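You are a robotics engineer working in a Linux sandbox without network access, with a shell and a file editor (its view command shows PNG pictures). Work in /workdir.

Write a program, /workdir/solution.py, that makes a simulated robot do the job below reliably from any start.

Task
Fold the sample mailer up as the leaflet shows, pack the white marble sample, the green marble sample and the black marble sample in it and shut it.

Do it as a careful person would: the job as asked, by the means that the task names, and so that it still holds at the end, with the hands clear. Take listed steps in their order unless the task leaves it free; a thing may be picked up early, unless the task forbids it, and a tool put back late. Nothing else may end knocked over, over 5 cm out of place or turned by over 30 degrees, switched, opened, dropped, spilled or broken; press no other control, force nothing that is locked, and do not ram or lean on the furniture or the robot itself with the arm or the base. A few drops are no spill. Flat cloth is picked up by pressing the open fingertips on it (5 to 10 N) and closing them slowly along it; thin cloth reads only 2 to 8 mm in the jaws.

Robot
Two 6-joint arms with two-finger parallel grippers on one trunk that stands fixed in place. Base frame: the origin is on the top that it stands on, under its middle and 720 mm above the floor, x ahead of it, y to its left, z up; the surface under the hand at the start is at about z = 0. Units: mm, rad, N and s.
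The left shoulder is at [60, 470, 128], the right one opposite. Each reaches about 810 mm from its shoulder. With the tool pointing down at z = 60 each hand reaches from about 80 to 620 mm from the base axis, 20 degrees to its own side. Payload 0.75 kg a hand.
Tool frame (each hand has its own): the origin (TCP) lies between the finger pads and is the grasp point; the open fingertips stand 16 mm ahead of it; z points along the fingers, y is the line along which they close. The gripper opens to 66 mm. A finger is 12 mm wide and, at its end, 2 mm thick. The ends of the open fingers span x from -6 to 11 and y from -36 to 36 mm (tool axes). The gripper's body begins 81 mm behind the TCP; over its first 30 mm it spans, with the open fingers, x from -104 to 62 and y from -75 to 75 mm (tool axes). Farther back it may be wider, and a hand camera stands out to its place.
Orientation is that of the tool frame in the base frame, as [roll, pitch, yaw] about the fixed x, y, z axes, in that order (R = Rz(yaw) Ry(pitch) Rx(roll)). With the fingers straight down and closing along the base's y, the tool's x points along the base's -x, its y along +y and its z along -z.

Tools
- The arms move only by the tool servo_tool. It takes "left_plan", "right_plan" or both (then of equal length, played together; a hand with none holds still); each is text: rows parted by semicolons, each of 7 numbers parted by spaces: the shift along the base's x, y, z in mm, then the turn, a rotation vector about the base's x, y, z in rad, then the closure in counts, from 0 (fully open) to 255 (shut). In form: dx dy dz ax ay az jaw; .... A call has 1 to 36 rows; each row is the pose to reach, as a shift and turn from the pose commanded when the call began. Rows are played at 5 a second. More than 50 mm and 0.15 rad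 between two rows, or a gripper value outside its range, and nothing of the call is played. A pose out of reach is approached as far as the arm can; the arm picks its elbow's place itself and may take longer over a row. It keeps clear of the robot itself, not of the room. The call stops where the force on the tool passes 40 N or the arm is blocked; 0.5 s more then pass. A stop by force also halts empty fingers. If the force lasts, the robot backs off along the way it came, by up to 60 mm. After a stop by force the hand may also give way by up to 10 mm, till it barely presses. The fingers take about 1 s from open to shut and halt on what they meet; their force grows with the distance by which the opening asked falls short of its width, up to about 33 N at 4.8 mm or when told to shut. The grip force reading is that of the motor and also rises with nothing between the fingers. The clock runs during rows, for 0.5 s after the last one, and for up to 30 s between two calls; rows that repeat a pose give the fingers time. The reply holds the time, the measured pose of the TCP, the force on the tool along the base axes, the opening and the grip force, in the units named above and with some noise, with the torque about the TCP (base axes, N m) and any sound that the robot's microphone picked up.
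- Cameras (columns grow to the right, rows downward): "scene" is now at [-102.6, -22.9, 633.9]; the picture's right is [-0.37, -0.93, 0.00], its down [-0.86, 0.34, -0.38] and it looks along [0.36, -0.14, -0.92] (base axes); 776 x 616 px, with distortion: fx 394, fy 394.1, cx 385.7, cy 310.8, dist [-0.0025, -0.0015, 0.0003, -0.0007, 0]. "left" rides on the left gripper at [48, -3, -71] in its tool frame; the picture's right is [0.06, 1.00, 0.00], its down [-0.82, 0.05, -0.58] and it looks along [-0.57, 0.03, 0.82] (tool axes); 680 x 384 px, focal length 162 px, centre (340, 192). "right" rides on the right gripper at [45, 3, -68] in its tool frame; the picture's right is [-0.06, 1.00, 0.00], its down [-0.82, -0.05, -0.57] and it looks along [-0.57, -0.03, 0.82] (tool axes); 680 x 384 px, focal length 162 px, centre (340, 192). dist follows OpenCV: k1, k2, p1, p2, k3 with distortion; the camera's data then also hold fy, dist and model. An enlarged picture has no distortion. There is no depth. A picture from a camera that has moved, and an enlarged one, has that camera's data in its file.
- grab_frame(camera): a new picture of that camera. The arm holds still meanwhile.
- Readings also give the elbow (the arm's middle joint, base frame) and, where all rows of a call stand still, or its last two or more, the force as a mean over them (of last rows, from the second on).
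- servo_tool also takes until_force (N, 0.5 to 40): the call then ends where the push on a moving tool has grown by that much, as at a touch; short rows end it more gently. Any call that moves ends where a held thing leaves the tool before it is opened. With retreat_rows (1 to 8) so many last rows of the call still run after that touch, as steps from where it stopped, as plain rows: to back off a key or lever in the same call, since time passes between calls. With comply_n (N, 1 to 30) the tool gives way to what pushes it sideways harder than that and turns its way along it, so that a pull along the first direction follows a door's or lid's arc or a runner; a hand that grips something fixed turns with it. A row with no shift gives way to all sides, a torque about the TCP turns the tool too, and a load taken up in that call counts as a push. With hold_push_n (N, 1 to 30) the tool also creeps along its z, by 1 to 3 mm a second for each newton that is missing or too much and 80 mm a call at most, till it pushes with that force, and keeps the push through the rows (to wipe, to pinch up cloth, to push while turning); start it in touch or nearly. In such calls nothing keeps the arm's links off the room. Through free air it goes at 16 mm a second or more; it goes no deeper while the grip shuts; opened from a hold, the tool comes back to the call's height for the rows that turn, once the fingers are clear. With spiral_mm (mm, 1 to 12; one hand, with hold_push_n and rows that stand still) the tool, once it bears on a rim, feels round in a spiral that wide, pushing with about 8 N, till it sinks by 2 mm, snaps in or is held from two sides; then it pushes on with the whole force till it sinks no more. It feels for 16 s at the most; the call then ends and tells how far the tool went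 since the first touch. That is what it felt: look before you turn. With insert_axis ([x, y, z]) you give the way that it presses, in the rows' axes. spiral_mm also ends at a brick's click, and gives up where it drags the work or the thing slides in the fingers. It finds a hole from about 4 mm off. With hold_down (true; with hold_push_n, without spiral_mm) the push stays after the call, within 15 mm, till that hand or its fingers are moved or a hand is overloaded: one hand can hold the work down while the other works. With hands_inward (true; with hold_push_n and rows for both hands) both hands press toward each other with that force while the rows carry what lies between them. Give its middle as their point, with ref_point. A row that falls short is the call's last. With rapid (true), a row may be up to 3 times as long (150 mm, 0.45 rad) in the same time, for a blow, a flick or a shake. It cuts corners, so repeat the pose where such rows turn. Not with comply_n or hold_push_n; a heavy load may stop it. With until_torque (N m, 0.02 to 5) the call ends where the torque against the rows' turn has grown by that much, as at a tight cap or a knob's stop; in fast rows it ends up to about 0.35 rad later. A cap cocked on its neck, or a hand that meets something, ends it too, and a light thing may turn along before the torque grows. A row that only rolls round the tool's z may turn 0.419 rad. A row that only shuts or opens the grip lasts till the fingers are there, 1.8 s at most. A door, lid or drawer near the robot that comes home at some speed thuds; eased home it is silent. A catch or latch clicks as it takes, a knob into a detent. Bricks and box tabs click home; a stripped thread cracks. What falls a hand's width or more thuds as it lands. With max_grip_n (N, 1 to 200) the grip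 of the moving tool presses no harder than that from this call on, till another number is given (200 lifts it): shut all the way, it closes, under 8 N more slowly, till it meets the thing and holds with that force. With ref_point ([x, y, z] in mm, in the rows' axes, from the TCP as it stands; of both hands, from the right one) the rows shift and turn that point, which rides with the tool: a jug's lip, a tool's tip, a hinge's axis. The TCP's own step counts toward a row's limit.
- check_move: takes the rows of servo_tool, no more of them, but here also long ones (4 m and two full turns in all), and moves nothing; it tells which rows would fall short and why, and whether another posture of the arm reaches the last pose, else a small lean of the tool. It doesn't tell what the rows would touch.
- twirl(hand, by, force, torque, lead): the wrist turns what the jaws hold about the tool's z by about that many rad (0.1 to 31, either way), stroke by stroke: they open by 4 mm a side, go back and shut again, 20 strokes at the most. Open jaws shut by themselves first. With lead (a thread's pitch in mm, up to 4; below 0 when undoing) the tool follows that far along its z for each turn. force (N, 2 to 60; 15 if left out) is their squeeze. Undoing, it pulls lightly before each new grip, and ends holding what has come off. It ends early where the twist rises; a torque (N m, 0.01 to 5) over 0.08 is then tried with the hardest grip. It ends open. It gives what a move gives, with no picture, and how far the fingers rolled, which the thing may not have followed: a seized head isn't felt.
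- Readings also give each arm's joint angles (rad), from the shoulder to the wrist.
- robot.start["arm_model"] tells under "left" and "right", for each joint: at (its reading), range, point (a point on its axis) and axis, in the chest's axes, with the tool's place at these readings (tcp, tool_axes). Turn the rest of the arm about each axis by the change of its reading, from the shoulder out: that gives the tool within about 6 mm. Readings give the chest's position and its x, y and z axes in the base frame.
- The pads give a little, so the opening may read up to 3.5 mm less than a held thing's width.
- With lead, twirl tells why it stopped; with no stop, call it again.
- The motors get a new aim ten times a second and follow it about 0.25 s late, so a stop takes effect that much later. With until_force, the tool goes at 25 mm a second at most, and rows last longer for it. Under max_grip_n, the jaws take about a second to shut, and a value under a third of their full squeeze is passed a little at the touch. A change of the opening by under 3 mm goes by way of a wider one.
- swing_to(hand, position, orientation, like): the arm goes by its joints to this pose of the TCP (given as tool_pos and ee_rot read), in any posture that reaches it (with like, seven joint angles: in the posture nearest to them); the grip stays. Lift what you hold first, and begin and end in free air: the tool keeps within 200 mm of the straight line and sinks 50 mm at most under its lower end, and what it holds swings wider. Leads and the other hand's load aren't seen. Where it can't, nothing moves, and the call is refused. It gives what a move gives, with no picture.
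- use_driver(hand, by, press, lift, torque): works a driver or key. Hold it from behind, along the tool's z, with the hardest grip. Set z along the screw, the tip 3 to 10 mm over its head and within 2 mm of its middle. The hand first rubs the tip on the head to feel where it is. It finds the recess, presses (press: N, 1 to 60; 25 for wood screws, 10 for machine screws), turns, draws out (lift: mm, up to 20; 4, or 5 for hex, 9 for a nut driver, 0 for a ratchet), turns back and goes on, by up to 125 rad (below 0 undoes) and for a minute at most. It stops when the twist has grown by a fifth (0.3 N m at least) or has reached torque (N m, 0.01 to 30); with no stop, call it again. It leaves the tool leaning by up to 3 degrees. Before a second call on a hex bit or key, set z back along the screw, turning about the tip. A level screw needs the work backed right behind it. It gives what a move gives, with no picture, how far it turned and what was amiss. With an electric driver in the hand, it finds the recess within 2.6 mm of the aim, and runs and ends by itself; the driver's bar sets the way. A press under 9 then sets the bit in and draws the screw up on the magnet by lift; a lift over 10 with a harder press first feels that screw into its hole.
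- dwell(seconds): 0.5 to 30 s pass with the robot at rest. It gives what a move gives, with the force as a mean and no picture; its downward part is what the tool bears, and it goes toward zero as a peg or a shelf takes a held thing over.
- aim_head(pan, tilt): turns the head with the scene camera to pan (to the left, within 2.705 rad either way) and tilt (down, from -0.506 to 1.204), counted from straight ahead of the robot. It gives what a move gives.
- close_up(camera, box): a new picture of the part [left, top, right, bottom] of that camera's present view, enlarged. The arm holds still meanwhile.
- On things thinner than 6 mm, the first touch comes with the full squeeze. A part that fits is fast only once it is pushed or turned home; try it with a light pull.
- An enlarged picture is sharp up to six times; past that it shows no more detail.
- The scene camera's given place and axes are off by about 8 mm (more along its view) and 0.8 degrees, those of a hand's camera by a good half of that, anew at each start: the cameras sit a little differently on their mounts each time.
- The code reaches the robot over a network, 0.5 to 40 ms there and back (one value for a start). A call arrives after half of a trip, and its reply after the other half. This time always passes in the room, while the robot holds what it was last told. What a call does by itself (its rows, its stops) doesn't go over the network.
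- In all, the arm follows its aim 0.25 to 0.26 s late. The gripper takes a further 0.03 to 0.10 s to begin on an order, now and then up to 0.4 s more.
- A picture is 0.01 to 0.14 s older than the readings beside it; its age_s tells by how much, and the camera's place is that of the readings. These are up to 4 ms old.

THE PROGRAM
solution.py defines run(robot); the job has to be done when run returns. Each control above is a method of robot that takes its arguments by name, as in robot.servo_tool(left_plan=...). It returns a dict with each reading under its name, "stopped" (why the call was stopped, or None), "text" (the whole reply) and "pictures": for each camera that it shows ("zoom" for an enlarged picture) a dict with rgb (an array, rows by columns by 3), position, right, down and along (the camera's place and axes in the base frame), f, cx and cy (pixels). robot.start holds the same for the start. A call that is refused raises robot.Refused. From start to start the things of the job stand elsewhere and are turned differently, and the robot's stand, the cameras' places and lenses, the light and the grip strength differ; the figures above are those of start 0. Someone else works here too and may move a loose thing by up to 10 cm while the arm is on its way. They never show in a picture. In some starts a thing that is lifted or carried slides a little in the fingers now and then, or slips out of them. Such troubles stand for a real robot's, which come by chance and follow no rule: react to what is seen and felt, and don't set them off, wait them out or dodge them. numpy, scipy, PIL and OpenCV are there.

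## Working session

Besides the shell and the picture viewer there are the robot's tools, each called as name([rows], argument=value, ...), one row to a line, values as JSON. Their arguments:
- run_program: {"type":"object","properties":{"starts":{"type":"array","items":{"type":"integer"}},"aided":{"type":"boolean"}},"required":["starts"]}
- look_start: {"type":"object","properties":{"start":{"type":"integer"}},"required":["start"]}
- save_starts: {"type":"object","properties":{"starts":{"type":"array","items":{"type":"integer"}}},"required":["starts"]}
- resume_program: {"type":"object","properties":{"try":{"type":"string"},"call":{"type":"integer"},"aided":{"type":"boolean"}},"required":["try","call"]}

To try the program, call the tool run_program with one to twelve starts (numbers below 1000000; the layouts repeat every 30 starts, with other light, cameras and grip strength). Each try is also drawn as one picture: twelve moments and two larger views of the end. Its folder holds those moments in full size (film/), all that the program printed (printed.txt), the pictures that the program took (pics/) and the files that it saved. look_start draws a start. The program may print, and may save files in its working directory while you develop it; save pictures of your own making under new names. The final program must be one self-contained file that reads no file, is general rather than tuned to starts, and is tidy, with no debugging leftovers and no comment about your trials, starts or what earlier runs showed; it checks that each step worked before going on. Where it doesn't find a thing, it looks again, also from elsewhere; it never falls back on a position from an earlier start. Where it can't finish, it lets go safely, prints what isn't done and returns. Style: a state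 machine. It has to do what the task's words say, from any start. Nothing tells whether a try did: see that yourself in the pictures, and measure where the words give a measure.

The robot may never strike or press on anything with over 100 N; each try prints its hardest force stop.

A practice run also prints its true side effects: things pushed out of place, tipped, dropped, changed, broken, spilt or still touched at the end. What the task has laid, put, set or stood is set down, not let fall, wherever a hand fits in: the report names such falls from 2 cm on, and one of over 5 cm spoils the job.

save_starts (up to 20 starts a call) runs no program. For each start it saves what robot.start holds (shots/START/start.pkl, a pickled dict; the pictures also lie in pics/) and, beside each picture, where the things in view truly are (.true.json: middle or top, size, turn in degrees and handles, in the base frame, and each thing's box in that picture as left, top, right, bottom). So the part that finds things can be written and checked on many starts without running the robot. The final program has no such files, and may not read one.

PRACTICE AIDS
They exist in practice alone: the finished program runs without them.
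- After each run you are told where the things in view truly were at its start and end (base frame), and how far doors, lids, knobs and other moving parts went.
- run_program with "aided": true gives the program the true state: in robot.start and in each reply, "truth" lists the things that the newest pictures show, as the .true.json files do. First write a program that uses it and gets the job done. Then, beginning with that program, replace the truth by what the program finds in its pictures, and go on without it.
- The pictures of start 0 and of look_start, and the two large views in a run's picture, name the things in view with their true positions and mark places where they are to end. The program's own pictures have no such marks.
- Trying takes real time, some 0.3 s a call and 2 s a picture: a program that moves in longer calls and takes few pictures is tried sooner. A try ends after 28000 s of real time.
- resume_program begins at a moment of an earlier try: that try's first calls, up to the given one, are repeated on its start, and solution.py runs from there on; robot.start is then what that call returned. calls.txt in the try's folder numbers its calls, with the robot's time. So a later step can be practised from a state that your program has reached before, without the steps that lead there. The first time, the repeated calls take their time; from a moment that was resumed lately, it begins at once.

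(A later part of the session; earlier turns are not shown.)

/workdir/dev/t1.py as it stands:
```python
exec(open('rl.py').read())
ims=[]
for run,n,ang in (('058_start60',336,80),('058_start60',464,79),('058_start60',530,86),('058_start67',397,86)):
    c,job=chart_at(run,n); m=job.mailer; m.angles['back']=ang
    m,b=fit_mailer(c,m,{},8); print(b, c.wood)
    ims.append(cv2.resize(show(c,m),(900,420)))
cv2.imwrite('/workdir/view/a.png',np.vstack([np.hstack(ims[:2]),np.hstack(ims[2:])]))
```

```bash
cd /workdir; cat src/d_seeing.py src/f_moves.py
```

```text
# ---------------------------------------------------------------- finding things

def on_table(eye, points):
    """Where the lines from the eye through the points meet the table."""
    return eye[:2] + (points[..., :2] - eye[:2]) / np.maximum(1 - points[..., 2:] / eye[2], .05)


class Chart:
    """A picture laid out on the table's plane, with x along its rows and y down its columns."""

    def __init__(self, view, low, high, scale, wood=None):
        self.eye, self.low, self.scale = view.at, vec(*low), scale
        x, y = np.meshgrid(*(np.arange(a, b, scale) for a, b in zip(low, high)))
        self.places = np.dstack([x, y, 0 * x])
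        pixels = view.pixels(self.places)
        self.seen = view.inside(pixels, 1) & ((self.places - view.at) @ view.axes[:, 2] > 10)
        self.rgb = sample(view.rgb.astype(np.float32), pixels)
        red, green, blue = cv2.split(cv2.GaussianBlur(np.log(self.rgb + 4), (0, 0), .8))
        tints = np.dstack([red - blue, green - (red + blue) / 2, red])
        self.wood = self.wood_among(tints[self.seen]) if wood is None else wood
        self.warmth, self.greenness, self.light = np.moveaxis(tints - self.wood, 2, 0).astype(np.float32)

    @staticmethod
    def wood_among(tints):
        """The commonest warm tint."""
        warm = tints[tints[:, 0] > np.percentile(tints[:, 0], 90) - .25]
        wood = np.median(warm[warm[:, 1] < np.median(warm[:, 1])], 0)
        for _ in range(4):
            wood = np.median(warm[(np.abs(warm - wood)[:, :2] < (.09, .035)).all(1)], 0)
        return wood

    def greyness(self):
        """From -1 on wood and card to 1 on grey, black, white or green things."""
        return np.clip((-self.warmth - .15) / .07 + np.maximum(-self.light - .5, 0) / .12, -1, 1) * self.seen

    def card(self):
        """From -1 on wood and on white things to 1 on card; 0 where the robot or a dark thing hides the table."""
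        card = np.clip((.15 * self.warmth + self.greenness - .029) / .017, -1, 1)
        grey = np.clip(self.greyness(), 0, 1)
        return (card * (1 - grey) - grey * (self.light > .15)).astype(np.float32) * self.seen

    def cells(self, points):
        """Where the points show in the chart."""
        return (on_table(self.eye, points) - self.low) / self.scale

    def cover(self, solids):
        """The part of the chart that convex solids cover."""
        mask = np.zeros(self.seen.shape, np.uint8)
        for corners in solids:
            cv2.fillConvexPoly(mask, cv2.convexHull(np.round(16 * self.cells(corners)).astype(np.int32)), 1, shift=4)
        return mask

    def total(self, evidence, solids):
        """The evidence summed over what the solids cover, in square millimetres."""
        mask = self.cover(solids)
        return cv2.mean(evidence, mask)[0] * cv2.countNonZero(mask) * self.scale ** 2

    def sweep(self, evidence, solids, about):
        """For each cell, the evidence summed over what the solids would cover if `about` were moved there."""
        mask = self.cover(solids)
        anchor = np.round(self.cells(about)).astype(int)
        left, top, width, height = cv2.boundingRect(np.vstack([cv2.findNonZero(mask)[:, 0], anchor]).astype(np.int32))
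        kernel = mask[top:top + height, left:left + width].astype(np.float32)
        return self.scale ** 2 * cv2.filter2D(evidence, -1, kernel, anchor=(anchor - (left, top)).tolist(),
                                              borderType=cv2.BORDER_CONSTANT)


def climb(score, spread, rounds):
    """The step from zero at which the score is highest, found by an evolution strategy."""
    random = np.random.default_rng(0)
    step, scatter = np.zeros(len(spread)), np.diag(np.square(spread, dtype=float))
    for _ in range(rounds):
        tries = random.multivariate_normal(np.zeros(len(step)), scatter, 14)
        tries = np.vstack([tries, -tries])
        best = tries[np.argsort([-score(step + each) for each in tries])[:7]]
        step, scatter = step + best.mean(0), .68 * scatter + .32 * best.T @ best / len(best)
    return step


def search_mailer(chart, mailer, yaws):
    """The mailer, folded as it is, at the place in the whole chart that it fits best."""
    evidence, middle = chart.card(), chart.places.mean((0, 1))
    best = -np.inf, None
    for yaw in yaws:
        sums = chart.sweep(evidence, Mailer(Frame(*middle[:2], yaw), mailer.angles).solids(), middle)
        cell = np.unravel_index(sums.argmax(), sums.shape)
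        best = max(best, (sums[cell], Frame(*chart.places[cell][:2], yaw)), key=lambda found: found[0])
    return Mailer(best[1], mailer.angles)


def fit_mailer(chart, mailer, creases, spread=3.):
    """Fit the mailer's place and its creases, each named with the angles between which it may stand.

    Returns the mailer and the area of it that lies where the chart shows bare table.
    """
    evidence, names = chart.card(), list(creases)

    def score(step):
        return chart.total(evidence, mailer.changed(names, step).solids()) - 1.5 * np.abs(step[3:]).sum()

    for rounds in (10, 26):
        for k, (name, (low, high)) in enumerate(creases.items()):
            steps = np.outer(np.r_[0, np.arange(low, high + 1, 4) - mailer.angles[name]], np.eye(3 + len(names))[3 + k])
            mailer = mailer.changed(names, max(steps, key=score))
        mailer = mailer.changed(names, climb(score, [spread, spread, spread / 3] + [2.5] * len(names), rounds))
        spread = 1.5
    bare = (cv2.GaussianBlur(evidence, (0, 0), 1.5) < -.5) & (chart.greyness() < 0) & (chart.cover(mailer.solids()) > 0)
    return mailer, cv2.countNonZero(cv2.erode(bare.astype(np.uint8), np.ones((3, 3)))) * chart.scale ** 2


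def colour_of(chart, frame):
    """Which of the three samples lies at the frame."""
    mask = chart.cover([frame.world(SAMPLE * (.92, .85, 1))]) > 0
    if np.percentile(chart.greenness[mask], 65) > .085:
        return 'green'
    return 'white' if np.percentile(chart.light[mask], 30) > -.25 else 'black'


def find_samples(chart, count, doubt=0):
    """The things in the chart that have a sample's outline, best first, each as (fit, colour, frame).

    The fit is 1 for a grey outline with clear table all round it, and 0 where the two look alike.
    `doubt` is by how much the camera's height may be off.
    """
    evidence, middle = chart.greyness() + ~chart.seen * np.float32(.5), chart.places.mean((0, 1))
    halo = SAMPLE * (42 / 35, 24.5 / 17.5, 1)

    def contrast(measure, frame, lift=0):
        solids = [[frame.world(solid) + lift * UP] for solid in (SAMPLE, halo)]
        inner, outer = map(measure, solids)
        area, whole = (chart.cover(solid).sum() * chart.scale ** 2 + 1e-6 for solid in solids)
        return (inner / area - (outer - inner) / (whole - area + 1e-6)) / 2

    def fit(frame, step):
        return contrast(lambda solids: chart.total(evidence, solids), frame.moved(step), step[3]) - (step[3] / 70) ** 2

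    yaws = np.arange(0, 180, 12)
    fits = np.array([contrast(lambda solids: chart.sweep(evidence, solids, middle), Frame(*middle[:2], yaw))
                     for yaw in yaws])
    best, found = fits.max(0), []
    for _ in range(count):
        cell = np.unravel_index(best.argmax(), best.shape)
        if best[cell] < .35:
            break
        best[np.linalg.norm(chart.places - chart.places[cell], axis=2) < 38] = 0
        frame = Frame(*chart.places[cell][:2], yaws[fits[:, cell[0], cell[1]].argmax()])
        step = climb(lambda each: fit(frame, each), [3, 3, 5, doubt], 14 + doubt)
        found.append((fit(frame, step), colour_of(chart, frame.moved(step)), frame.moved(step)))
    return sorted(found, key=lambda each: -each[0])


class Eyes:
    """The cameras, with what has been learnt about the scene camera's mount."""
    PANS, TILT = (0, -.35, .35), 1.1
    TABLE = (-200, -640), (620, 440)

    def __init__(self, body):
        self.body, self.shift, self.twist = body, np.zeros(3), np.eye(3)
        self.view = self.wood = self.pan = None

    def scene_view(self, picture):
        given = View(picture)
        return View(picture, given.at + given.axes @ self.shift, given.axes @ self.twist)

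    def overview(self, pan=0):
        """A chart of the whole table."""
        if pan != self.pan:
            self.body.call('aim_head', pan=pan, tilt=self.TILT)
        self.pan, self.view = pan, self.scene_view(self.body.picture('scene'))
        chart = Chart(self.view, *self.TABLE, 4)
        self.wood = chart.wood
        return chart

    def close_view(self, points, pan=0):
        """An enlarged picture of the part of the scene in which the points lie."""
        if pan != self.pan:
            self.overview(pan)
        size, pixels = vec(*self.view.rgb.shape[1::-1]) - 1, self.view.pixels(points)
        half = size * min(.5, (np.ptp(pixels, axis=0) / size).max() / 2 + .015)
        middle = np.clip((pixels.min(0) + pixels.max(0)) / 2, half, size - half)
        reply = self.body.call('close_up', camera='scene', box=[int(x) for x in (*(middle - half), *(middle + half))])
        return self.scene_view(reply['pictures']['zoom'])

    def close_chart(self, points, scale, pan=0):
        view = self.close_view(points, pan)
        flat = on_table(view.at, points)
        return Chart(view, flat.min(0) - 10, flat.max(0) + 10, scale, self.wood)

    def hand_chart(self, hand, points, scale):
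        view = hand_view(self.body.arms[hand], self.body.picture(hand))
        flat = on_table(view.at, points)
        return Chart(view, flat.min(0), flat.max(0), scale)

    def level(self, blank):
        """Learn the scene camera's height and tilt from the flat blank. Returns its place, if its edges show."""
        view = self.close_view(blank.world(slab(1.1 * OUTLINE, CARD)))
        fitted, blank, agree = level_camera(view, blank, (22, 12, 6, 3, 2, 2))
        if agree < 100:
            return None
        self.twist = View(view.picture).axes.T @ fitted.axes
        self.adopt(fitted.at - view.at)
        return blank

    def adopt(self, shift):
        """Take the scene camera to be so far from where it was thought to be."""
        self.shift = self.shift + shift @ View(self.view.picture).axes
        self.view = self.scene_view(self.view.picture)

    def grey_area(self, corners):
        """How many square millimetres within the corners show marble rather than card or wood."""
        chart = self.close_chart(corners, 1.5)
        return chart.total((chart.warmth < -.12).astype(np.float32), [corners])

    def samples(self, colours):
        """Where the samples of these colours lie. Those not seen at once are sought with the head turned."""
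        found = {}
        for pan in self.PANS:
            for fit, colour, frame in find_samples(self.close_chart(block(-70, 600, -300, 380), 2, pan), 10):
                if fit > .68 and colour in colours and -35 < frame.x < 565 and -260 < frame.y < 335:
                    found.setdefault(colour, frame)
            if len(found) == len(colours):
                return found
        raise Failed('the %s sample is not to be seen' % ' and the '.join(set(colours) - set(found)))


# ---------------------------------------------------------------- poses at the mailer

HOME = {'left': Pose((230, 400, 200), DOWN), 'right': Pose((280, -420, 230), DOWN)}
RIM_Z, LID_LENGTH, LID_AT = 59.5, TUCK_U - LID_U, 59.


def from_side(hand, lean, roll, toward=-90):
    """Axes of a hand that leans in from its own side of the mailer; the right hand mirrors the left."""
    return leaning(lean, toward, roll) if hand == 'left' else leaning(lean, -toward, 180 - roll)


def beside(hand, u, v, z):
    """A point on the hand's own side of the mailer."""
    return vec(u, SIDE[hand] * v, z)


def sweep(first, last, steps):
    return np.linspace(first, last, steps + 1)[1:]


class Crease:
    """A crease seen along its length. Its panel folds from flat toward the heading `inward`."""

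    def __init__(self, u, v, inward, z=CARD / 2):
        self.at, self.inward = vec(u, v, z), vec(cos(inward), sin(inward), 0)

    def along(self, angle):
        return UP * sin(angle) - self.inward * cos(angle)

    def facing(self, angle):
        return UP * cos(angle) + self.inward * sin(angle)

    def point(self, radius, angle, ahead=0):
        return self.at + radius * self.along(angle) + ahead * self.facing(angle)


class Lever:
    """One hand's lower fingertip on arcs about a crease. The other hand, if it presses down, braces against it."""

    def __init__(self, body, frame, hand, crease, axes, gap=OPEN, brace=.5):
        self.body, self.frame, self.hand, self.crease = body, frame, hand, crease
        self.axes, self.gap, self.brace, self.offset = axes, gap, brace, np.zeros(3)

    def pose(self, radius, angle, inward=0, onward=0, ahead=0):
        """The fingertip at a place on the arc, pushing toward the crease and onward round it."""
        upper = self.axes[:, 1] * np.sign(self.axes[2, 1])
        return Pose(self.crease.point(radius, angle, ahead) + self.gap / 2 * upper + self.offset, self.axes,
                    self.gap, onward * self.crease.facing(angle) - inward * self.crease.along(angle))

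    def follow(self, places, **manner):
        paths = {self.hand: [self.pose(*place) for place in places]}
        holder = self.body.arms[OTHER[self.hand]].goal
        if self.brace and holder.push[2] < 0:
            paths[OTHER[self.hand]] = [Pose(push=holder.push[2] * UP - self.brace * pose.push * (1, 1, 0))
                                       for pose in paths[self.hand]]
        self.body.move(self.frame, **paths, **manner)

    def pry_up(self, length, force, radius, angle):
        """Catch the flat panel's edge and lift it, then slip under the panel and raise it to the angle."""
        self.body.travel(self.frame, 60, **{self.hand: self.pose(length + 3.5, 0, ahead=14)})
        self.body.move(self.frame, step=5, **{self.hand: self.pose(length + 3.5, 0, ahead=2)})
        self.body.touch_down(self.hand)
        self.offset = (self.body.arms[self.hand].at - self.pose(length, 0).at) * UP
        self.follow([(length + 3.5, 0, 4, -3.5), (length, 0, force, -4), (length, 0, force, -2)], step=2, linger=1)
        self.follow([(length, a, force, 3 * min(a / 14, 1)) for a in sweep(0, 32, 12)], step=4)
        self.follow([(length, 32), (length + 10, 32), (length + 12, 8), (length + 10, 1, 0, -1)], step=8)
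        self.follow([(length + 5, 1, 0, -1), (length - 7, 2)], step=4)
        self.body.press(OTHER[self.hand], 12)
        self.follow([(np.interp(a, (0, 40), (length - 7, radius)), a, 2 * max(0, 1 - a / 60),
                      np.interp(a, (0, 14, 30, 60), (0, 2, 2, .8))) for a in sweep(0, angle, angle // 6)], step=6)


def ear_pose(hand, end, angle, force=0):
    """The shut fingertips behind an ear that stands at the angle. `end` is -1 at the front and 1 at the back."""
    along, behind = beside(hand, -end * sin(angle), cos(angle), 0), beside(hand, end * cos(angle), sin(angle), 0)
    radius = np.interp(angle, (0, 90, 140), (34, 42, 32 if end > 0 else 40))
    axes = from_side(hand, 50, 0, np.interp(angle, (0, 60), (-98, -86))) if end > 0 else from_side(hand, 41, 160, -98)
    crease = beside(hand, end * WALL_U, EAR_V, 29 if end > 0 else 18)
    return Pose(crease + radius * along + (3.5 + 4 * abs(cos(angle))) * behind, axes, SHUT, -force * behind)


def front_wall_pose(hand, inward=0, gap=SHUT):
    """The fingers on both faces of the front wall."""
    return Pose(beside(hand, inward - WALL_U, 48, 34), from_side(hand, 16, 90), gap)


def straddle(hand, v, z, lean, gap, push=(0, 0)):
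    """The hand across its side wall, with the inner fingertip at v and z."""
    return Pose(beside(hand, -15, v + gap / 2 * cos(lean), z - gap / 2 * sin(lean)), from_side(hand, lean, 180),
                gap, beside(hand, 0, *push))


def rolling_pose(hand, angle):
    """The inner finger on the side wall's inner half, turned so far from upright; the outer finger backs the wall."""
    radius, behind = np.interp(angle, (0, 90, 180), (47, 41, 42)), np.interp(angle, (0, 90), (3, 1.5))
    v = np.interp(angle, (0, 90), (WALL_V, WALL_V - 7)) - radius * sin(angle) + behind * cos(angle)
    lean = np.interp(angle, (90, 150, 160), (22, 4, 0))
    return straddle(hand, v, RIM_Z + radius * cos(angle) + behind * sin(angle), lean,
                    min(OPEN, (np.interp(angle, (120, 160), (96, 94)) - v) / cos(lean)),
                    (-2 * cos(angle) * (angle < 90), -2 * sin(angle) * (angle < 130)))


def wing_pose(hand, angle, gap):
    """The fingers on both faces of a wing of the upright lid."""
    return Pose(beside(hand, LID_AT - 27 * sin(angle), WING_V + 27 * cos(angle), 122),
                from_side(hand, 30, -90, angle - 90), gap)


def fork_pose(hand, u, v, gap):
    """The fingers on both faces of the upright lid, from its side."""
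    return Pose(beside(hand, u, v, 118), from_side(hand, 60, 90), gap)


def tuck_crease(v, lid):
    """The crease between the tuck flap and the lid, which is lowered so far from upright."""
    return Crease(LID_AT - LID_LENGTH * sin(lid), v, 180, RIM_Z + LID_LENGTH * cos(lid))


def flap_pose(lid, tuck, lean):
    """The left hand's fingers on both faces of the tuck flap, from its side."""
    return Pose(tuck_crease(55, lid).point(26, 90 + lid + tuck), rot_y(-lid - tuck) @ from_side('left', lean, 90))


def closing_lean(lid):
    return np.interp(lid, (0, 20, 70), (-15, 0, 28))


def closing_pose(lid, tuck, radius, slack=0):
    """One of the right hand's fingertips on the lid and the other on the tuck flap, so far from their crease."""
    crease, lean = tuck_crease(-8, lid), closing_lean(lid)
    on_tuck, across = crease.point(radius, 90 + lid + tuck, -1.5), vec(cos(lean), 0, sin(lean))
    normal = -crease.facing(90 + lid)
    gap = ((crease.at - on_tuck) @ normal + 1.5) / (across @ normal) + slack
    return Pose(on_tuck + gap / 2 * across, rot_y(-lean) @ from_side('right', 20, -90), gap)


def backing_pose():
    """The left hand's shut fingertips against the outside of the back wall."""
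    return Pose((WALL_U + 4, 15, 42), leaning(55, -145), SHUT)


def pressing_pose(z, force=0):
    """The right hand's rear fingertip on the lowered lid; the other is out in front of the mailer."""
    return Pose((-53, -8, z), from_side('right', 20, -90), OPEN, -force * UP)


def nudging_pose(side, u, v, z):
    """The shut fingers in the mailer, leaning away from a side wall."""
    return Pose((u, side * v, z), rot_x(24 * side) @ sample_grip().axes, SHUT)


def opening_for(frame, others):
    """How wide the fingers may stand round the sample at the frame without meeting the other samples."""
    points = [frame.local(point) for other in others for point in other.world(SAMPLE_RIM)]
    return float(np.clip(2 * (min([99] + [abs(v) for u, v, _ in points if abs(u) < 20]) - 11), 46, 58))


def sample_grip(pitch=7, bank=0):
    """The hold on a sample, in the sample's frame."""
    return Pose((-4, 0, 5), rot_x(bank) @ leaning(pitch, 0, 90))


def above(pose, height):
    return Pose(pose.at + height * UP, pose.axes, pose.gap)


def short_of(pose, distance):
    return Pose(pose.at - distance * pose.axes[:, 2], pose.axes, pose.gap)
```

```bash
cd /workdir; cat src/a_base.py
```

```text
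"""Fold the sample mailer, pack the three marble samples in it and shut it.

Units are mm, N and, unless a name says otherwise, degrees. The mailer's frame has its origin under the
middle of the base panel, with u toward the lid, v to the left and z up.
"""
import re

import cv2
import numpy as np
from scipy.spatial.transform import Rotation

HANDS = ('left', 'right')
SIDE = {'left': 1, 'right': -1}
OTHER = {'left': 'right', 'right': 'left'}
UP, DOWN = np.array([0., 0., 1.]), np.diag([-1., 1., -1.])
OPEN, SHUT = 66., 0.
TIP_AHEAD, WRIST_BEHIND = 16., 216.
SLIDING_FRICTION = .55


class Failed(Exception):
    """A step did not work."""


# ---------------------------------------------------------------- geometry

def vec(*values):
    return np.array(values, float)


def turn(rotvec):
    return cv2.Rodrigues(np.asarray(rotvec, float))[0]


def turn_of(matrix):
    return Rotation.from_matrix(matrix).as_rotvec()


def rot_x(angle):
    return turn([np.radians(angle), 0, 0])


def rot_y(angle):
    return turn([0, np.radians(angle), 0])


def rot_z(angle):
    return turn([0, 0, np.radians(angle)])


def cos(angle):
    return np.cos(np.radians(angle))


def sin(angle):
    return np.sin(np.radians(angle))


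def wrap(angle, period=360):
    return (angle + period / 2) % period - period / 2


def norm(vector):
    return float(np.linalg.norm(vector))


def leaning(lean, toward, roll=0):
    """Tool axes whose fingers point down and, by `lean`, toward the heading `toward`.

    With no roll the fingers close in the plane of the lean.
    """
    return rot_z(toward) @ rot_y(-lean) @ rot_z(roll + 90) @ DOWN


class Frame:
    """A place on the table."""

    def __init__(self, x=0., y=0., yaw=0.):
        self.x, self.y, self.yaw = x, y, yaw
        self.origin, self.axes = vec(x, y, 0), rot_z(yaw)

    def world(self, points):
        return np.asarray(points, float) @ self.axes.T + self.origin

    def local(self, points):
        return (np.asarray(points, float) - self.origin) @ self.axes

    def moved(self, step):
        return Frame(self.x + step[0], self.y + step[1], self.yaw + step[2])

    def step_to(self, goal):
        return vec(goal.x - self.x, goal.y - self.y, wrap(goal.yaw - self.yaw))

    def near(self, goal, distance, angle=180):
        step = self.step_to(goal)
        return norm(step[:2]) <= distance and abs(step[2]) <= angle


# ---------------------------------------------------------------- arms

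class Pose:
    """Where the point between the fingertips is to be, the opening, and the force it is to put forth."""

    def __init__(self, at=None, axes=None, gap=None, push=(0, 0, 0)):
        self.at = None if at is None else np.array(at, float)
        self.axes, self.gap, self.push = axes, gap, np.array(push, float)

    def after(self, last, frame):
        return Pose(last.at if self.at is None else frame.world(self.at),
                    last.axes if self.axes is None else frame.axes @ self.axes,
                    last.gap if self.gap is None else self.gap, frame.axes @ self.push)

    def toward(self, goal, share):
        return Pose(self.at + share * (goal.at - self.at),
                    turn(share * turn_of(goal.axes @ self.axes.T)) @ self.axes,
                    self.gap + share * (goal.gap - self.gap), self.push + share * (goal.push - self.push))


class Arm:
    """An arm's kinematics, its calibration and what it was last told."""
    JOINTS = [0, 1, 3, 4, 5, 6]
    STIFFNESS = vec(72, 200, 130, 40, 110, 10)

    def __init__(self, hand, start):
        model, chest = start['arm_model'][hand], vec(0, 0, 128)
        self.hand = hand
        self.zero = np.array(model['at'])[self.JOINTS]
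        self.range = np.array(model['range'])[self.JOINTS]
        self.points = np.array(model['point'])[self.JOINTS] + chest
        self.shafts = np.array(model['axis'])[self.JOINTS]
        self.shafts /= np.linalg.norm(self.shafts, axis=1)[:, None]
        self.tcp = np.array(model['tcp']) + chest
        self.tool = Rotation.from_matrix(np.array(model['tool_axes']).T).as_matrix()
        self.joint_error, self.shift, self.mount = np.zeros(6), np.zeros(3), np.zeros(6)
        self.heading = np.zeros(6)
        self.read(start)
        self.rebase(self.gap)

    def read(self, reply):
        key = self.hand + '_'
        self.read_at = vec(*reply[key + 'tool_pos'])
        self.read_axes = Rotation.from_euler('xyz', reply[key + 'ee_rot']).as_matrix()
        self.joints = np.array(reply[key + 'joint angles'])[self.JOINTS]
        self.force = vec(*reply[key + 'contact_force'])
        self.gap = reply[key + 'finger_gap']
        self.correct()

    def correct(self):
        """Work out where the fingertips truly are."""
        at, axes, _ = self.forward(self.joints)
        true_at, true_axes, _ = self.forward(self.joints + self.joint_error)
        self.axes = true_axes @ axes.T @ self.read_axes
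        self.at = self.read_at + true_at - at + self.shift + TIP_AHEAD * self.axes[:, 2]

    def adopt(self, shift):
        """Take the fingertips to be so far from where they were thought to be."""
        self.shift = self.shift + shift
        self.goal = Pose(self.goal.at + shift, self.goal.axes, self.goal.gap)
        self.correct()

    def rebase(self, gap):
        """Take the measured pose as the commanded one, as the robot does after a stop."""
        self.told = self.read_at, self.read_axes
        self.goal = Pose(self.at, self.axes, gap)
        self.bias = np.zeros(6)
        self.unsure = True

    def forward(self, joints):
        axes, offset, points, shafts = np.eye(3), np.zeros(3), [], []
        for point, shaft, angle in zip(self.points, self.shafts, joints - self.zero):
            points.append(axes @ point + offset)
            shafts.append(axes @ shaft)
            step = turn(shaft * angle)
            offset = axes @ (point - step @ point) + offset
            axes = axes @ step
        at, shafts = axes @ self.tcp + offset, np.array(shafts)
        return at, axes @ self.tool, np.vstack([np.cross(shafts, at - np.array(points)).T, shafts.T])

    def inverse(self, at, axes, joints):
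        joints = np.array(joints)
        for _ in range(40):
            now, now_axes, jacobian = self.forward(joints)
            miss = np.r_[at - now, 200 * cv2.Rodrigues(axes @ now_axes.T)[0].ravel()]
            jacobian[3:] *= 200
            step = np.linalg.solve(jacobian.T @ jacobian + 10 * np.eye(6), jacobian.T @ miss)
            size = np.abs(step).max()
            joints += step * min(1, .3 / max(size, 1e-9))
            if size < 2e-5:
                break
        return joints

    def joints_for(self, pose, near):
        """The joint readings at which the fingertips are truly at the pose."""
        at = pose.at - TIP_AHEAD * pose.axes[:, 2] - self.shift
        return self.inverse(at, pose.axes, near + self.joint_error) - self.joint_error

    def lag(self, joints, heading, push):
        """How far the joints stay behind their aim from weight, friction and a push at the tips."""
        _, axes, jacobian = self.forward(joints)
        lever = -(jacobian[2] + np.cross(jacobian[3:].T, -130 * axes[:, 2])[:, 2])
        rising = vec(-4, .024 * lever[1] - 5.2, 2, .1 * lever[3] - 4, .1 * lever[4] - 2.6, -5)
        falling = vec(4, .086 * lever[1] - 6.9, .029 * lever[2] + 8.8, .1 * lever[3] + 4, .1 * lever[4] + 3, 5)
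        torque = jacobian[:3].T @ push + jacobian[3:].T @ np.cross(TIP_AHEAD * axes[:, 2], push)
        return ((rising + falling + heading * (rising - falling)) / 2 - torque / self.STIFFNESS) * 1e-3

    def aims(self, poses):
        """The poses to command so that the fingertips pass through the given ones."""
        joints = rest = self.inverse(self.read_at, self.read_axes, self.joints)
        aims = []
        for pose in poses:
            joints = self.joints_for(pose, joints)
            moving = np.abs(joints - rest) > .0012
            self.heading = np.where(moving, np.sign(joints - rest), self.heading)
            rest = np.where(moving, joints, rest)
            aims.append(self.forward(joints - self.lag(joints, self.heading, pose.push) + self.bias)[:2])
        return aims

    def posture(self, pose):
        """The joint readings for a pose, with the wrist bent down and no joint wound past half a turn."""
        wrist = pose.at - WRIST_BEHIND * pose.axes[:, 2] - self.shift
        reach = wrist - self.points[0]
        joints = vec(np.arctan2(reach[1], reach[0]) * self.shafts[0, 2], 0, 1.5, 0, 0, 0)
        for _ in range(15):
            at, axes, jacobian = self.forward(joints)
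            lever = (TIP_AHEAD - WRIST_BEHIND) * axes[:, 2]
            slopes = jacobian[:3, :3] + np.cross(jacobian[3:, :3].T, lever).T
            joints[:3] += np.clip(np.linalg.lstsq(slopes, wrist - at - lever, rcond=1e-2)[0], -.25, .25)
        basis = np.c_[jacobian[3:, 3:5], np.cross(*jacobian[3:, 3:5].T)]
        joints[3:] = Rotation.from_matrix(basis.T @ pose.axes @ axes.T @ basis).as_euler('XYX')
        return joints - self.joint_error

    def miss(self):
        """How far each joint is from its goal."""
        now = self.inverse(self.read_at, self.read_axes, self.joints)
        return self.joints_for(self.goal, now) - now

    def reckon_told(self):
        """In free air, recover the commanded pose from the measured one."""
        now = self.inverse(self.read_at, self.read_axes, self.joints)
        self.told = self.forward(now - self.lag(now, self.heading, np.zeros(3)))[:2]
        self.unsure = False

    def after_stop(self):
        """Recover the commanded pose from the measured one and the load on the joints."""
        now = self.inverse(self.read_at, self.read_axes, self.joints)
        self.told = self.forward(now - self.lag(now, np.zeros(6), -self.force))[:2]
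        self.bias, self.unsure = np.zeros(6), True


class Body:
    """The robot's two arms, moved in the calibrated frame. A move that is stopped raises Failed."""
    MAX_ROWS = 28

    def __init__(self, robot):
        self.robot = robot
        self.arms = {hand: Arm(hand, robot.start) for hand in HANDS}
        self.heard = ''

    def call(self, control, **arguments):
        try:
            reply = getattr(self.robot, control)(**arguments)
        except self.robot.Refused as refusal:
            raise Failed('the robot refused %s: %s' % (control, refusal))
        if 'left_tool_pos' in reply:
            for arm in self.arms.values():
                arm.read(reply)
        self.heard += str(reply.get('heard') or '')
        return reply

    def picture(self, camera):
        return self.call('grab_frame', camera=camera)['pictures'][camera]

    def wait(self, seconds):
        self.call('dwell', seconds=seconds)

    def swing(self, hand, pose):
        """Go by the joints through free air; this also fixes the commanded pose."""
        arm = self.arms[hand]
        gap, tcp = arm.goal.gap, pose.at - TIP_AHEAD * pose.axes[:, 2]
        reply = self.call('swing_to', hand=hand, position=list(tcp), like=list(np.insert(arm.posture(pose), 2, 0)),
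                          orientation=list(Rotation.from_matrix(pose.axes).as_euler('xyz')))
        arm.rebase(gap)
        if reply['stopped']:
            raise Failed('the %s arm was stopped on its way' % hand)
        arm.told, arm.goal, arm.unsure = (tcp, pose.axes), Pose(pose.at, pose.axes, gap), False

    def move(self, frame=Frame(), step=35, turn_step=5.5, linger=0, squeeze=None, **paths):
        """Take one hand or both through poses given in the frame, and linger for so many rows at the last."""
        paths = {hand: path if isinstance(path, list) else [path] for hand, path in paths.items()}
        rows = {hand: [] for hand in paths}
        last = {hand: self.arms[hand].goal for hand in paths}
        for poses in zip(*paths.values()):
            goals = {hand: pose.after(last[hand], frame) for hand, pose in zip(paths, poses)}
            count = max(max(norm(goal.at - last[hand].at) / step,
                            np.degrees(norm(turn_of(goal.axes @ last[hand].axes.T))) / turn_step,
                            norm(goal.push - last[hand].push) / 5) for hand, goal in goals.items())
            count = max(1, int(np.ceil(count - 1e-6)))
            for hand, goal in goals.items():
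                rows[hand] += [last[hand].toward(goal, (k + 1) / count) for k in range(count)]
            last = goals
        rows = {hand: poses + [poses[-1]] * linger for hand, poses in rows.items()}
        for k in range(0, len(next(iter(rows.values()))), self.MAX_ROWS):
            self.play({hand: poses[k:k + self.MAX_ROWS] for hand, poses in rows.items()},
                      {'max_grip_n': squeeze} if squeeze else {})

    def play(self, rows, options):
        """Play rows of poses in one call. If the call ends because the fingers lost touch, play the rest anew."""
        aims = {hand: [self.arms[hand].told] + self.arms[hand].aims(poses) for hand, poses in rows.items()}
        plans, sources = {hand + '_plan': [] for hand in rows}, []
        for k in range(len(next(iter(rows.values())))):
            steps = {hand: (aim[k + 1][0] - aim[k][0], turn_of(aim[k + 1][1] @ aim[k][1].T))
                     for hand, aim in aims.items()}
            parts = 1 + int(max(max(norm(shift) / 48, norm(twist) / .14) for shift, twist in steps.values()))
            sources += [k] * parts
            for hand, (shift, twist) in steps.items():
                (at, axes), (from_at, from_axes) = aims[hand][0], aims[hand][k]
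                jaw = round(255 * np.clip(1 - rows[hand][k].gap / OPEN, 0, 1))
                for share in np.arange(1, parts + 1) / parts:
                    row = *(from_at + share * shift - at), *turn_of(turn(share * twist) @ from_axes @ axes.T)
                    plans[hand + '_plan'].append(' '.join('%.4f' % x for x in row) + ' %d' % jaw)
        reply = self.call('servo_tool', **{key: '; '.join(plan) for key, plan in plans.items()}, **options)
        for hand, poses in rows.items():
            self.arms[hand].told, self.arms[hand].goal = aims[hand][-1], poses[-1]
        trouble = reply['stopped']
        for hand, arm in self.arms.items():
            short = hand + ' hand out of reach' in reply['text']
            if reply['stopped'] or short:
                arm.after_stop()
            if short and norm(arm.at - arm.goal.at) > 15:
                trouble = trouble or 'the %s hand fell short' % hand
        if not trouble:
            return
        row = re.search(r'stopped in row (\d+)', reply['text'])
        if 'left the tool' in reply['text'] and row:
            first = max(1, sources[min(int(row[1]), len(sources)) - 1])
            count = sources[-1] + 1 - first
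            rest = {hand: rows[hand][first:] if hand in rows else [arm.goal] * count for hand, arm in self.arms.items()}
            return self.play(rest, options) if count else None
        for arm in self.arms.values():
            arm.goal = Pose(arm.at, arm.axes, SHUT if arm.goal.gap < 1 and arm.gap < 40 else arm.gap)
        raise Failed('a hand was stopped: %s' % trouble)

    def route(self, hand, frame, pose, height):
        """The way to a pose over the given height, with the wrist's joints turning evenly."""
        arm = self.arms[hand]
        goal = pose.after(arm.goal, frame)
        ends = [Pose((*end.at[:2], max(end.at[2], height)), end.axes) for end in (arm.goal, goal)]
        first, last = arm.joints_for(ends[0], arm.joints), arm.posture(ends[1])
        way = [Pose(ends[0].at)]
        for share in np.linspace(0, 1, 7)[1:]:
            axes = arm.forward(first + share * (last - first) + arm.joint_error)[1]
            way.append(Pose(ends[0].at + share * (ends[1].at - ends[0].at), axes, goal.gap))
        return way + [Pose(goal.at, goal.axes)]

    def travel(self, frame=Frame(), height=0, exact=True, **poses):
        """Take one hand or both through free air to poses given in the frame."""
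        self.move(step=45, turn_step=7, **{hand: self.route(hand, frame, pose, height) for hand, pose in poses.items()})
        if exact:
            self.settle(*poses)

    def settle(self, *hands, within=1.2):
        """In free air, take out what the joints' friction has left of the way."""
        for attempt in range(3):
            off = [hand for hand in hands if norm(self.arms[hand].at - self.arms[hand].goal.at) > within]
            for hand in hands:
                arm = self.arms[hand]
                if arm.unsure or (hand in off and norm(arm.at - arm.goal.at) > 4):
                    arm.reckon_told()
                    arm.bias = np.zeros(6)
                elif hand in off and attempt:
                    arm.bias += np.clip(.7 * arm.miss(), -.015, .015)
            if not off:
                break
            self.move(**{hand: Pose() for hand in off})
        for hand in hands:
            self.arms[hand].bias = np.zeros(6)

    def touch_down(self, *hands):
        """Sink until the fingertips, or what they hold, bear on something."""
        sinking = [self.arms[hand] for hand in hands]
        for _ in range(18):
            heights = {arm: arm.at[2] for arm in sinking}
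            self.move(**{arm.hand: Pose(arm.goal.at - 2.5 * UP) for arm in sinking})
            for arm, height in heights.items():
                if arm.force[2] > np.interp(height - arm.at[2], (1, 2.5), (5, 16)):
                    arm.goal = Pose((*arm.goal.at[:2], arm.at[2]), arm.goal.axes, arm.goal.gap)
                    sinking.remove(arm)
            if not sinking:
                return
        raise Failed('the fingers met nothing to bear on')

    def press(self, hand, force):
        """Press down where the fingertips are."""
        arm = self.arms[hand]
        self.move(linger=1, **{hand: Pose((*arm.goal.at[:2], arm.at[2]), push=-force * UP)})

    def rub(self, force, **goals):
        """Slide to poses while pressing down, at whatever height the fingertips have met the table."""
        paths = {}
        for hand, goal in goals.items():
            arm = self.arms[hand]
            way = vec(*(goal.at - arm.goal.at)[:2], 0)
            push = force * (SLIDING_FRICTION * way / max(norm(way), 3) - UP)
            paths[hand] = [Pose(vec(*arm.goal.at[:2], arm.at[2]) + share * way, axes, push=push)
                           for share, axes in ((.2, None), (1, goal.axes))]
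        self.move(step=12, **paths)

    def lift(self, height, *hands):
        """Stop pressing and rise by so much."""
        self.move(**{hand: [Pose(), Pose(self.arms[hand].goal.at + height * UP)] for hand in hands})

    def draw_back(self, hand, distance):
        """Retreat along the fingers."""
        goal = self.arms[hand].goal
        self.move(**{hand: Pose(goal.at - distance * goal.axes[:, 2])})
```

```bash
cd /workdir; ls runs/077_start197 runs/077_start197/pics | head -150; sed -n '370,520p' runs/077_start197/calls.txt | cut -c1-200
```

```text
runs/077_start197:
calls.txt
film
film.png
log.txt
mark_0.pkl
mark_116.pkl
mark_137.pkl
mark_14.pkl
mark_151.pkl
mark_190.pkl
mark_193.pkl
mark_194.pkl
mark_209.pkl
mark_210.pkl
mark_235.pkl
mark_260.pkl
mark_278.pkl
mark_280.pkl
mark_321.pkl
mark_341.pkl
mark_342.pkl
mark_360.pkl
mark_375.pkl
mark_39.pkl
mark_61.pkl
mark_8.pkl
mark_81.pkl
mark_82.pkl
mark_98.pkl
pics
printed.txt
solution.py
trace.txt

runs/077_start197/pics:
000_left.json
000_left.png
000_right.json
000_right.png
000_scene.json
000_scene.png
004_scene.json
004_scene.png
005_zoom.json
005_zoom.png
006_zoom.json
006_zoom.png
007_scene.json
007_scene.png
008_zoom.json
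008_zoom.png
009_zoom.json
009_zoom.png
013_left.json
013_left.png
015_left.json
015_left.png
039_zoom.json
039_zoom.png
043_left.json
043_left.png
045_left.json
045_left.png
067_zoom.json
067_zoom.png
070_left.json
070_left.png
072_left.json
072_left.png
096_zoom.json
096_zoom.png
097_zoom.json
097_zoom.png
116_zoom.json
116_zoom.png
136_zoom.json
136_zoom.png
160_zoom.json
160_zoom.png
175_zoom.json
175_zoom.png
176_zoom.json
176_zoom.png
177_zoom.json
177_zoom.png
180_left.json
180_left.png
182_left.json
182_left.png
184_left.json
184_left.png
186_left.json
186_left.png
189_left.json
189_left.png
191_left.json
191_left.png
193_left.json
193_left.png
196_left.json
196_left.png
198_left.json
198_left.png
201_right.json
201_right.png
204_right.json
204_right.png
206_right.json
206_right.png
208_right.json
208_right.png
210_right.json
210_right.png
212_right.json
212_right.png
215_right.json
215_right.png
217_right.json
217_right.png
219_right.json
219_right.png
221_scene.json
221_scene.png
222_zoom.json
222_zoom.png
223_zoom.json
223_zoom.png
239_zoom.json
239_zoom.png
240_zoom.json
240_zoom.png
267_zoom.json
267_zoom.png
293_zoom.json
293_zoom.png
314_zoom.json
314_zoom.png
315_zoom.json
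315_zoom.png
359_zoom.json
359_zoom.png
381_zoom.json
381_zoom.png
382_zoom.json
382_zoom.png
401_zoom.json
401_zoom.png
417_zoom.json
417_zoom.png
370 564.0 s servo_tool
371 564.7 s servo_tool
372 566.3 s servo_tool
373 567.7 s servo_tool
374 570.2 s servo_tool
375 570.3 s close_up
376 571.0 s close_up
377 577.9 s servo_tool
378 579.2 s servo_tool
379 581.6 s servo_tool
380 582.5 s servo_tool
381 583.2 s servo_tool
382 584.0 s servo_tool
383 584.8 s servo_tool
384 586.1 s servo_tool
385 592.3 s servo_tool
386 594.7 s servo_tool
387 595.9 s servo_tool
388 596.8 s servo_tool
389 597.5 s servo_tool
390 603.7 s servo_tool
391 605.6 s servo_tool
392 606.5 s swing_to
393 607.6 s servo_tool
394 608.5 s servo_tool
395 609.7 s servo_tool
396 615.8 s servo_tool
397 617.2 s servo_tool
398 617.9 s swing_to
399 618.0 s close_up
400 624.9 s servo_tool
401 626.3 s servo_tool
402 628.6 s servo_tool
403 629.4 s servo_tool
404 630.1 s servo_tool
405 631.0 s servo_tool
406 631.7 s servo_tool
407 632.5 s servo_tool
408 633.2 s servo_tool
409 634.5 s servo_tool
410 640.7 s servo_tool
411 642.8 s servo_tool
412 644.0 s servo_tool
413 644.9 s servo_tool
414 645.6 s servo_tool
415 651.8 s servo_tool
416 653.7 s servo_tool
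417 654.6 s swing_to
418 655.7 s servo_tool
419 656.6 s servo_tool
420 657.8 s servo_tool
421 664.0 s servo_tool
422 665.3 s servo_tool
423 666.0 s swing_to
424 666.1 s close_up
425 673.1 s servo_tool
426 674.4 s servo_tool
427 676.7 s servo_tool
428 677.5 s servo_tool
429 678.2 s servo_tool
430 679.1 s servo_tool
431 679.9 s servo_tool
432 680.6 s servo_tool
433 681.3 s servo_tool
434 682.7 s servo_tool
435 688.9 s servo_tool
436 691.0 s servo_tool
437 692.2 s servo_tool
438 693.1 s servo_tool
439 693.8 s servo_tool
440 700.0 s servo_tool
441 701.9 s servo_tool
442 702.8 s swing_to
443 703.9 s servo_tool
444 704.9 s servo_tool
445 706.0 s servo_tool
446 712.1 s servo_tool
447 713.5 s servo_tool
448 714.3 s swing_to
449 714.3 s close_up
450 721.3 s servo_tool
451 722.6 s servo_tool
452 723.4 s servo_tool
453 725.7 s servo_tool
454 726.5 s servo_tool
455 727.2 s servo_tool
456 727.9 s servo_tool
457 728.9 s servo_tool
458 729.6 s servo_tool
459 730.3 s servo_tool
460 731.0 s servo_tool
461 732.4 s servo_tool
462 738.8 s servo_tool
463 740.9 s servo_tool
464 742.0 s servo_tool
465 743.0 s servo_tool
466 743.7 s servo_tool
467 749.9 s servo_tool
468 751.8 s servo_tool
469 752.6 s swing_to
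470 753.8 s servo_tool
471 754.7 s servo_tool
472 755.9 s servo_tool
473 762.1 s servo_tool
474 763.4 s servo_tool
475 764.2 s swing_to
476 764.2 s close_up
477 768.5 s servo_tool
478 769.2 s servo_tool
479 770.0 s servo_tool
480 770.7 s servo_tool
481 771.4 s servo_tool
482 772.4 s servo_tool
483 773.1 s servo_tool
484 773.8 s servo_tool
485 774.6 s servo_tool
486 775.4 s servo_tool
487 776.1 s servo_tool
488 777.9 s servo_tool
489 779.2 s servo_tool
490 781.9 s servo_tool
491 782.0 s close_up
492 788.7 s servo_tool
493 790.0 s servo_tool
494 792.4 s servo_tool
495 793.2 s servo_tool
496 794.1 s servo_tool
497 794.9 s servo_tool
498 795.6 s servo_tool
499 796.3 s servo_tool
500 797.6 s servo_tool
501 803.8 s servo_tool
502 804.8 s servo_tool
503 805.5 s servo_tool
504 806.2 s servo_tool
505 807.2 s servo_tool
506 808.6 s servo_tool
507 812.9 s servo_tool
508 818.5 s dwell
509 821.4 s servo_tool
510 822.9 s servo_tool
511 823.0 s grab_frame
512 829.4 s servo_tool
513 830.1 s servo_tool
514 831.2 s servo_tool
515 834.8 s servo_tool
516 840.3 s dwell
517 843.2 s servo_tool
518 846.2 s servo_tool
519 852.4 s servo_tool
520 853.9 s servo_tool
```

```bash
cd /workdir; cat dev/dry2.py; cat /tmp/t1.py; cat dev/r1.py; cat mk
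```

```text
"""usage: dry2.py [-v] [-to state] starts -- runs the final program on a kinematic stand-in and reports limits and clearances."""
import os,sys,pickle,json,glob
for f in sorted(glob.glob('/workdir/src/[a-g]_*.py')): exec(compile(open(f).read(),f,'exec'))
from scipy.spatial import cKDTree
np.set_printoptions(precision=1,suppress=True)
def cuboid(x,y,z,d=10):
    g=np.stack(np.meshgrid(*[np.linspace(a,b,2+int(abs(b-a)/d)) for a,b in(x,y,z)],indexing='ij'),-1)
    m=np.ones(g.shape[:3],bool); m[1:-1,1:-1,1:-1]=False; return g[m]
BODY=np.vstack([cuboid((-30,30),(-75,75),(-127,-97)),cuboid((30,62),(-20,20),(-125,-87)),cuboid((-104,-30),(-25,25),(-140,-97)),cuboid((-32,32),(-32,32),(-250,-127),16)])
def fingers(gap): return np.array([(x*(6+5*min(s,65)/65),k*(gap/2+y*(2+.5*min(s,65))),-s) for s in np.arange(0,97,8.) for x in(-1,1) for y in(0,1) for k in(-1,1)])
def cloud(a): return [a.at+P@a.axes.T for P in (fingers(a.goal.gap),BODY)]
def links(a):
    q=a.joints; axes,off=np.eye(3),np.zeros(3); pts=[]
    for p,s,x in zip(a.points,a.shafts,q-a.zero):
        pts.append(axes@p+off); st=turn(s*x); off=axes@(p-st@p)+off; axes=axes@st
    return np.linspace(pts[2],pts[4],12)
class D: pass
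def panels(m):
    out=[]
    for S in m.solids():
        T=S[1::2]; c=T.mean(0); E=np.vstack([np.linspace(a,b,2+int(norm(a-b)/10)) for a,b in zip(T,np.roll(T,-1,0))]); out.append(np.vstack([c+k*(E-c) for k in (1,.75,.5,.25)]))
    return out
def report(b,h,st):
    a=b.arms[h]; F,B=cloud(a); o=b.arms[OTHER[h]]; O=np.vstack(cloud(o)); A=np.vstack([F,B])
    d={'hand':cKDTree(O).query(A,distance_upper_bound=40)[0].min(),'pole':min(np.linalg.norm(A[:,:2],axis=1).min(),np.linalg.norm(links(a)[:,:2],axis=1).min()-30)-27,'table':B[:,2].min()+12,
       'arm':cKDTree(links(o)).query(np.vstack([A[::4],links(a)]))[0].min()-35}
    if D.leaf is not None:
        P=D.leaf.local(A); d['leaflet']=np.max([(-96+np.minimum(P[:,2],265)*.5-P[:,0])*.9,np.abs(P[:,1])-210,P[:,2]-265],0).min()+10
    A2=np.vstack([A,links(a)-(0,0,35)])
    for t in D.things+[{'name':'sample','centre':(f.x,f.y),'yaw':f.yaw,'size':(70,35,16),'foot_top_z':(0,16)} for c,f in D.S.items() if c!=D.held and c not in D.job.packed]:
        P=Frame(*t['centre'][:2],t['yaw']).local(A2); sx,sy=t['size'][:2]
        side=np.linalg.norm(P[:,:2],axis=1)-sx/2 if sx==sy else np.maximum(np.abs(P[:,0])-sx/2,np.abs(P[:,1])-sy/2)
        d['T:'+t['name']]=min(d.get('T:'+t['name'],999),np.maximum(side,P[:,2]-t['foot_top_z'][1]).min()+12)
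    if D.P is not None:
        x=cKDTree(B).query(D.P,distance_upper_bound=20)[0]
        if x.min()<15: d['body:'+D.names[x.argmin()]]=x.min()+13
    for k,v in d.items(): st[k]=min(st.get(k,1e9),v)
    st.setdefault('q',[]).append(a.joints.copy())
def play(s,rows,options):
    S={h:{} for h in rows}; D.P=None; D.calls+=1; n=len(next(iter(rows.values()))); D.t+=n*.2+.5
    if D.job.mailer and D.panels:
        PP=panels(D.job.mailer); D.names=np.array(sum([[k]*len(p) for k,p in zip(PANELS,PP)],[])); P=np.vstack(PP); up=P[:,2]>8
        if up.any(): D.P,D.names=P[up],D.names[up]
    for k in range(n):
        for h in rows:
            a=s.arms[h]; p=rows[h][k]; q=a.joints_for(p,a.joints_for(a.goal.toward(p,.5),a.joints))
            a.joints=q; a.read_at,a.read_axes,_=a.forward(q); a.correct(); a.goal=p; a.gap=p.gap if p.gap>0 else 34; a.force=-p.push; a.unsure=False
            if norm(a.at-p.at)>1.5: S[h]['MISS']=max(norm(a.at-p.at),S[h].get('MISS',0))
        if k%2==0 or k==n-1:
            for h in rows: report(s,h,S[h])
    s.heard='click'
    for h,st in S.items():
        Q=np.array(st.pop('q')); a=s.arms[h]; m=np.minimum(Q-a.range[:,0],a.range[:,1]-Q).min(0)
        bad=['j%d lim %.2f'%(i+1,m[i]) for i in range(6) if m[i]<.12]+(['j5 %.2f'%np.abs(Q[:,4]).min()] if np.abs(Q[:,4]).min()<.15 else [])
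        bad+=['%s %.0f'%kv for kv in st.items() if kv[1]<(40 if kv[0]=="T:sample" and "-s" in sys.argv else 20) or kv[0]=='MISS']
        if bad or D.verbose:
            f=sys._getframe()
            while f.f_back and not f.f_code.co_filename.endswith('g_job.py') or f.f_back and f.f_code.co_name in('move','travel','go_home','follow','hold_down'): f=f.f_back
            print('  ',D.state,f.f_code.co_name,f.f_lineno,h[0],a.at.round(),'q',Q[-1].round(1) if D.verbose else '',' '.join(bad))
def swing(s,h,p):
    a=s.arms[h]; a.joints=a.joints_for(p,a.posture(p)); a.read_at,a.read_axes,_=a.forward(a.joints); a.correct(); a.goal=Pose(p.at,p.axes,66)
def touch(s,*hs,**k): pass
Body.picture=lambda s,c:D.st['pictures']['scene']; Body.play=play; Body.swing=swing; Body.settle=lambda s,*h,**k:None; Body.call=lambda s,*a,**k:{}; Body.touch_down=touch
Eyes.grey_area=lambda s,c:D.calls*100*(D.state=="pack"); Eyes.samples=lambda s,cs:{c:D.S[c] for c in cs}; Eyes.hand_chart=lambda *a:None; Eyes.level=lambda s,b:b
Job.check_pinch=lambda *a:None; Job.check_hold=lambda *a:None
def look(s,*c):
    if s.room is None: s.mailer=Mailer(D.M)
    return s.mailer.angles
Job.look=look; _pick=Job.pick; _set=Job.set_down; _slide=Job.slide; _Room=Room.__init__
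def pick(s,hand,colour,frame,grip,*o):
    D.seen=frame; D.held=colour
    if D.info: print('   pick',hand,colour,frame.origin,'yaw %.0f'%frame.yaw,'z',grip.axes[:,2].round(2),'strain %.0f'%s.strain(hand,frame,grip))
    _pick(s,hand,colour,frame,grip,*o)
def set_down(s,hand,frame,*a): D.S[D.held]=frame; _set(s,hand,frame,*a); D.held=None if D.state!="pack" else D.held
def room(s,chart,solids,arms):
    _Room(s,chart,solids,arms)
    if D.st['left_tool_pos'][1]<200:
        P=chart.places[...,:2]; s.distance[:]=np.min([100+0*P[...,0]]+[np.linalg.norm(P-t['centre'][:2],axis=2)-t['size'][0]/2 for t in D.things if t['size'][0]==t['size'][1]],0)
Job.pick=pick; Job.set_down=set_down; Room.__init__=room
def find_samples(*a): return [(1,'',D.seen)]
def hand_view(*a): return None
def place_camera(*a): return None,100
def sighting(*a): return 0
def calibrate(*a): return 0
def fit_mailer(c,m,*a): return m,0
args=sys.argv[1:]; D.verbose='-v' in args; D.info='-i' in args; D.panels='-p' in args; to=[a[3:] for a in args if a.startswith('to=')]
for n in [int(a) for a in args if a.isdigit()] or range(30):
    D.st=pickle.load(open(f'/workdir/shots/{n}/start.pkl','rb')); T=json.load(open(f'/workdir/shots/{n}/pics/000_scene.true.json')); T=T if isinstance(T,list) else T['things']
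    F=lambda t,d=0:Frame(*t['centre'][:2],wrap(t['yaw']+d)); D.M=[F(t,90) for t in T if t['name']=='sample mailer'][0]; D.S=dict(zip(COLOURS,[F(t) for t in T if t['name']=='marble sample']))
    D.leaf=([F(t,90) for t in T if t['name']=='leaflet' and t['centre'][1]<0]+[None])[0]; D.calls=D.t=0; D.held=None
    D.things=[t for t in T if 'foot_top_z' in t and not any(w in t['name'] for w in('sample','leaflet'))]
    if n==19: D.things.append({'name':'barrel lid','centre':(295,215),'size':(85,85,25),'yaw':0,'foot_top_z':(0,25)})
    class R: start=D.st; Refused=KeyError
    j=D.job=Job(R); print('start',n)
    for state,tries,_ in j.states:
        D.state=state.__name__
        for k in range(tries+1):
            if state(): break
        else: print('NOT DONE',D.state); break
        if D.state in to: break
    if D.info: print('   calls',D.calls,'t',round(D.t))
import sys
sys.argv=['x','-v']
src=open('/workdir/dev/dry2.py').read().split("for n in [int(a)")[0]
exec(src)
for (x,y),lid,tuck in (((230,-5),55,50),((200,-20),60,55),((280,10),40,47),((200,20),63,55),((180,-30),55,50)):
    D.st=pickle.load(open('/workdir/shots/5/start.pkl','rb')); D.leaf=None; D.calls=D.t=0; D.held=None; D.things=[]; D.S={}
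    class R: start=D.st; Refused=KeyError
    j=D.job=Job(R); D.state='x'; D.verbose=False
    j.mailer=Mailer(Frame(x,y,0)); j.expect({"back":90})
    for h in HANDS: j.body.swing(h,HOME[h])
    print('==',x,y,lid,tuck); D.verbose=x==230
    j.reopen_lid(lid,tuck)
    j.fold_wings({}); D.verbose=x==230; j.marble_between=lambda *a:0; j.room=1; j.worked.add('lid'); D.panels=True; j.lower_lid(); D.panels=False
print(j.arms['left'].range)
RESUME = ('069_start155', 640); RESWING = True; TRIES = 7
WATCH = {k: (['zoom', 'right'], 'l tf bw llw rlw') for k in ('follow', 'press_lid', 'reopen_lid', 'bend_flap')}
_cp = closing_pose; _ll = Job.lower_lid; N = [0]
def closing_pose(lid, *a):
    p = _cp(lid, *a)
    return above(p, 16) if N[0] == 1 and lid < 15 else p
def lower_lid(s):
    N[0] += 1; _ll(s)
Job.lower_lid = lower_lid
#!/bin/bash
# usage: ./mk [dev files appended]
cd /workdir; cat src/[a-g]_*.py > solution.py; for f in "$@"; do cat dev/$f >> solution.py; done; python3 -m py_compile solution.py
```

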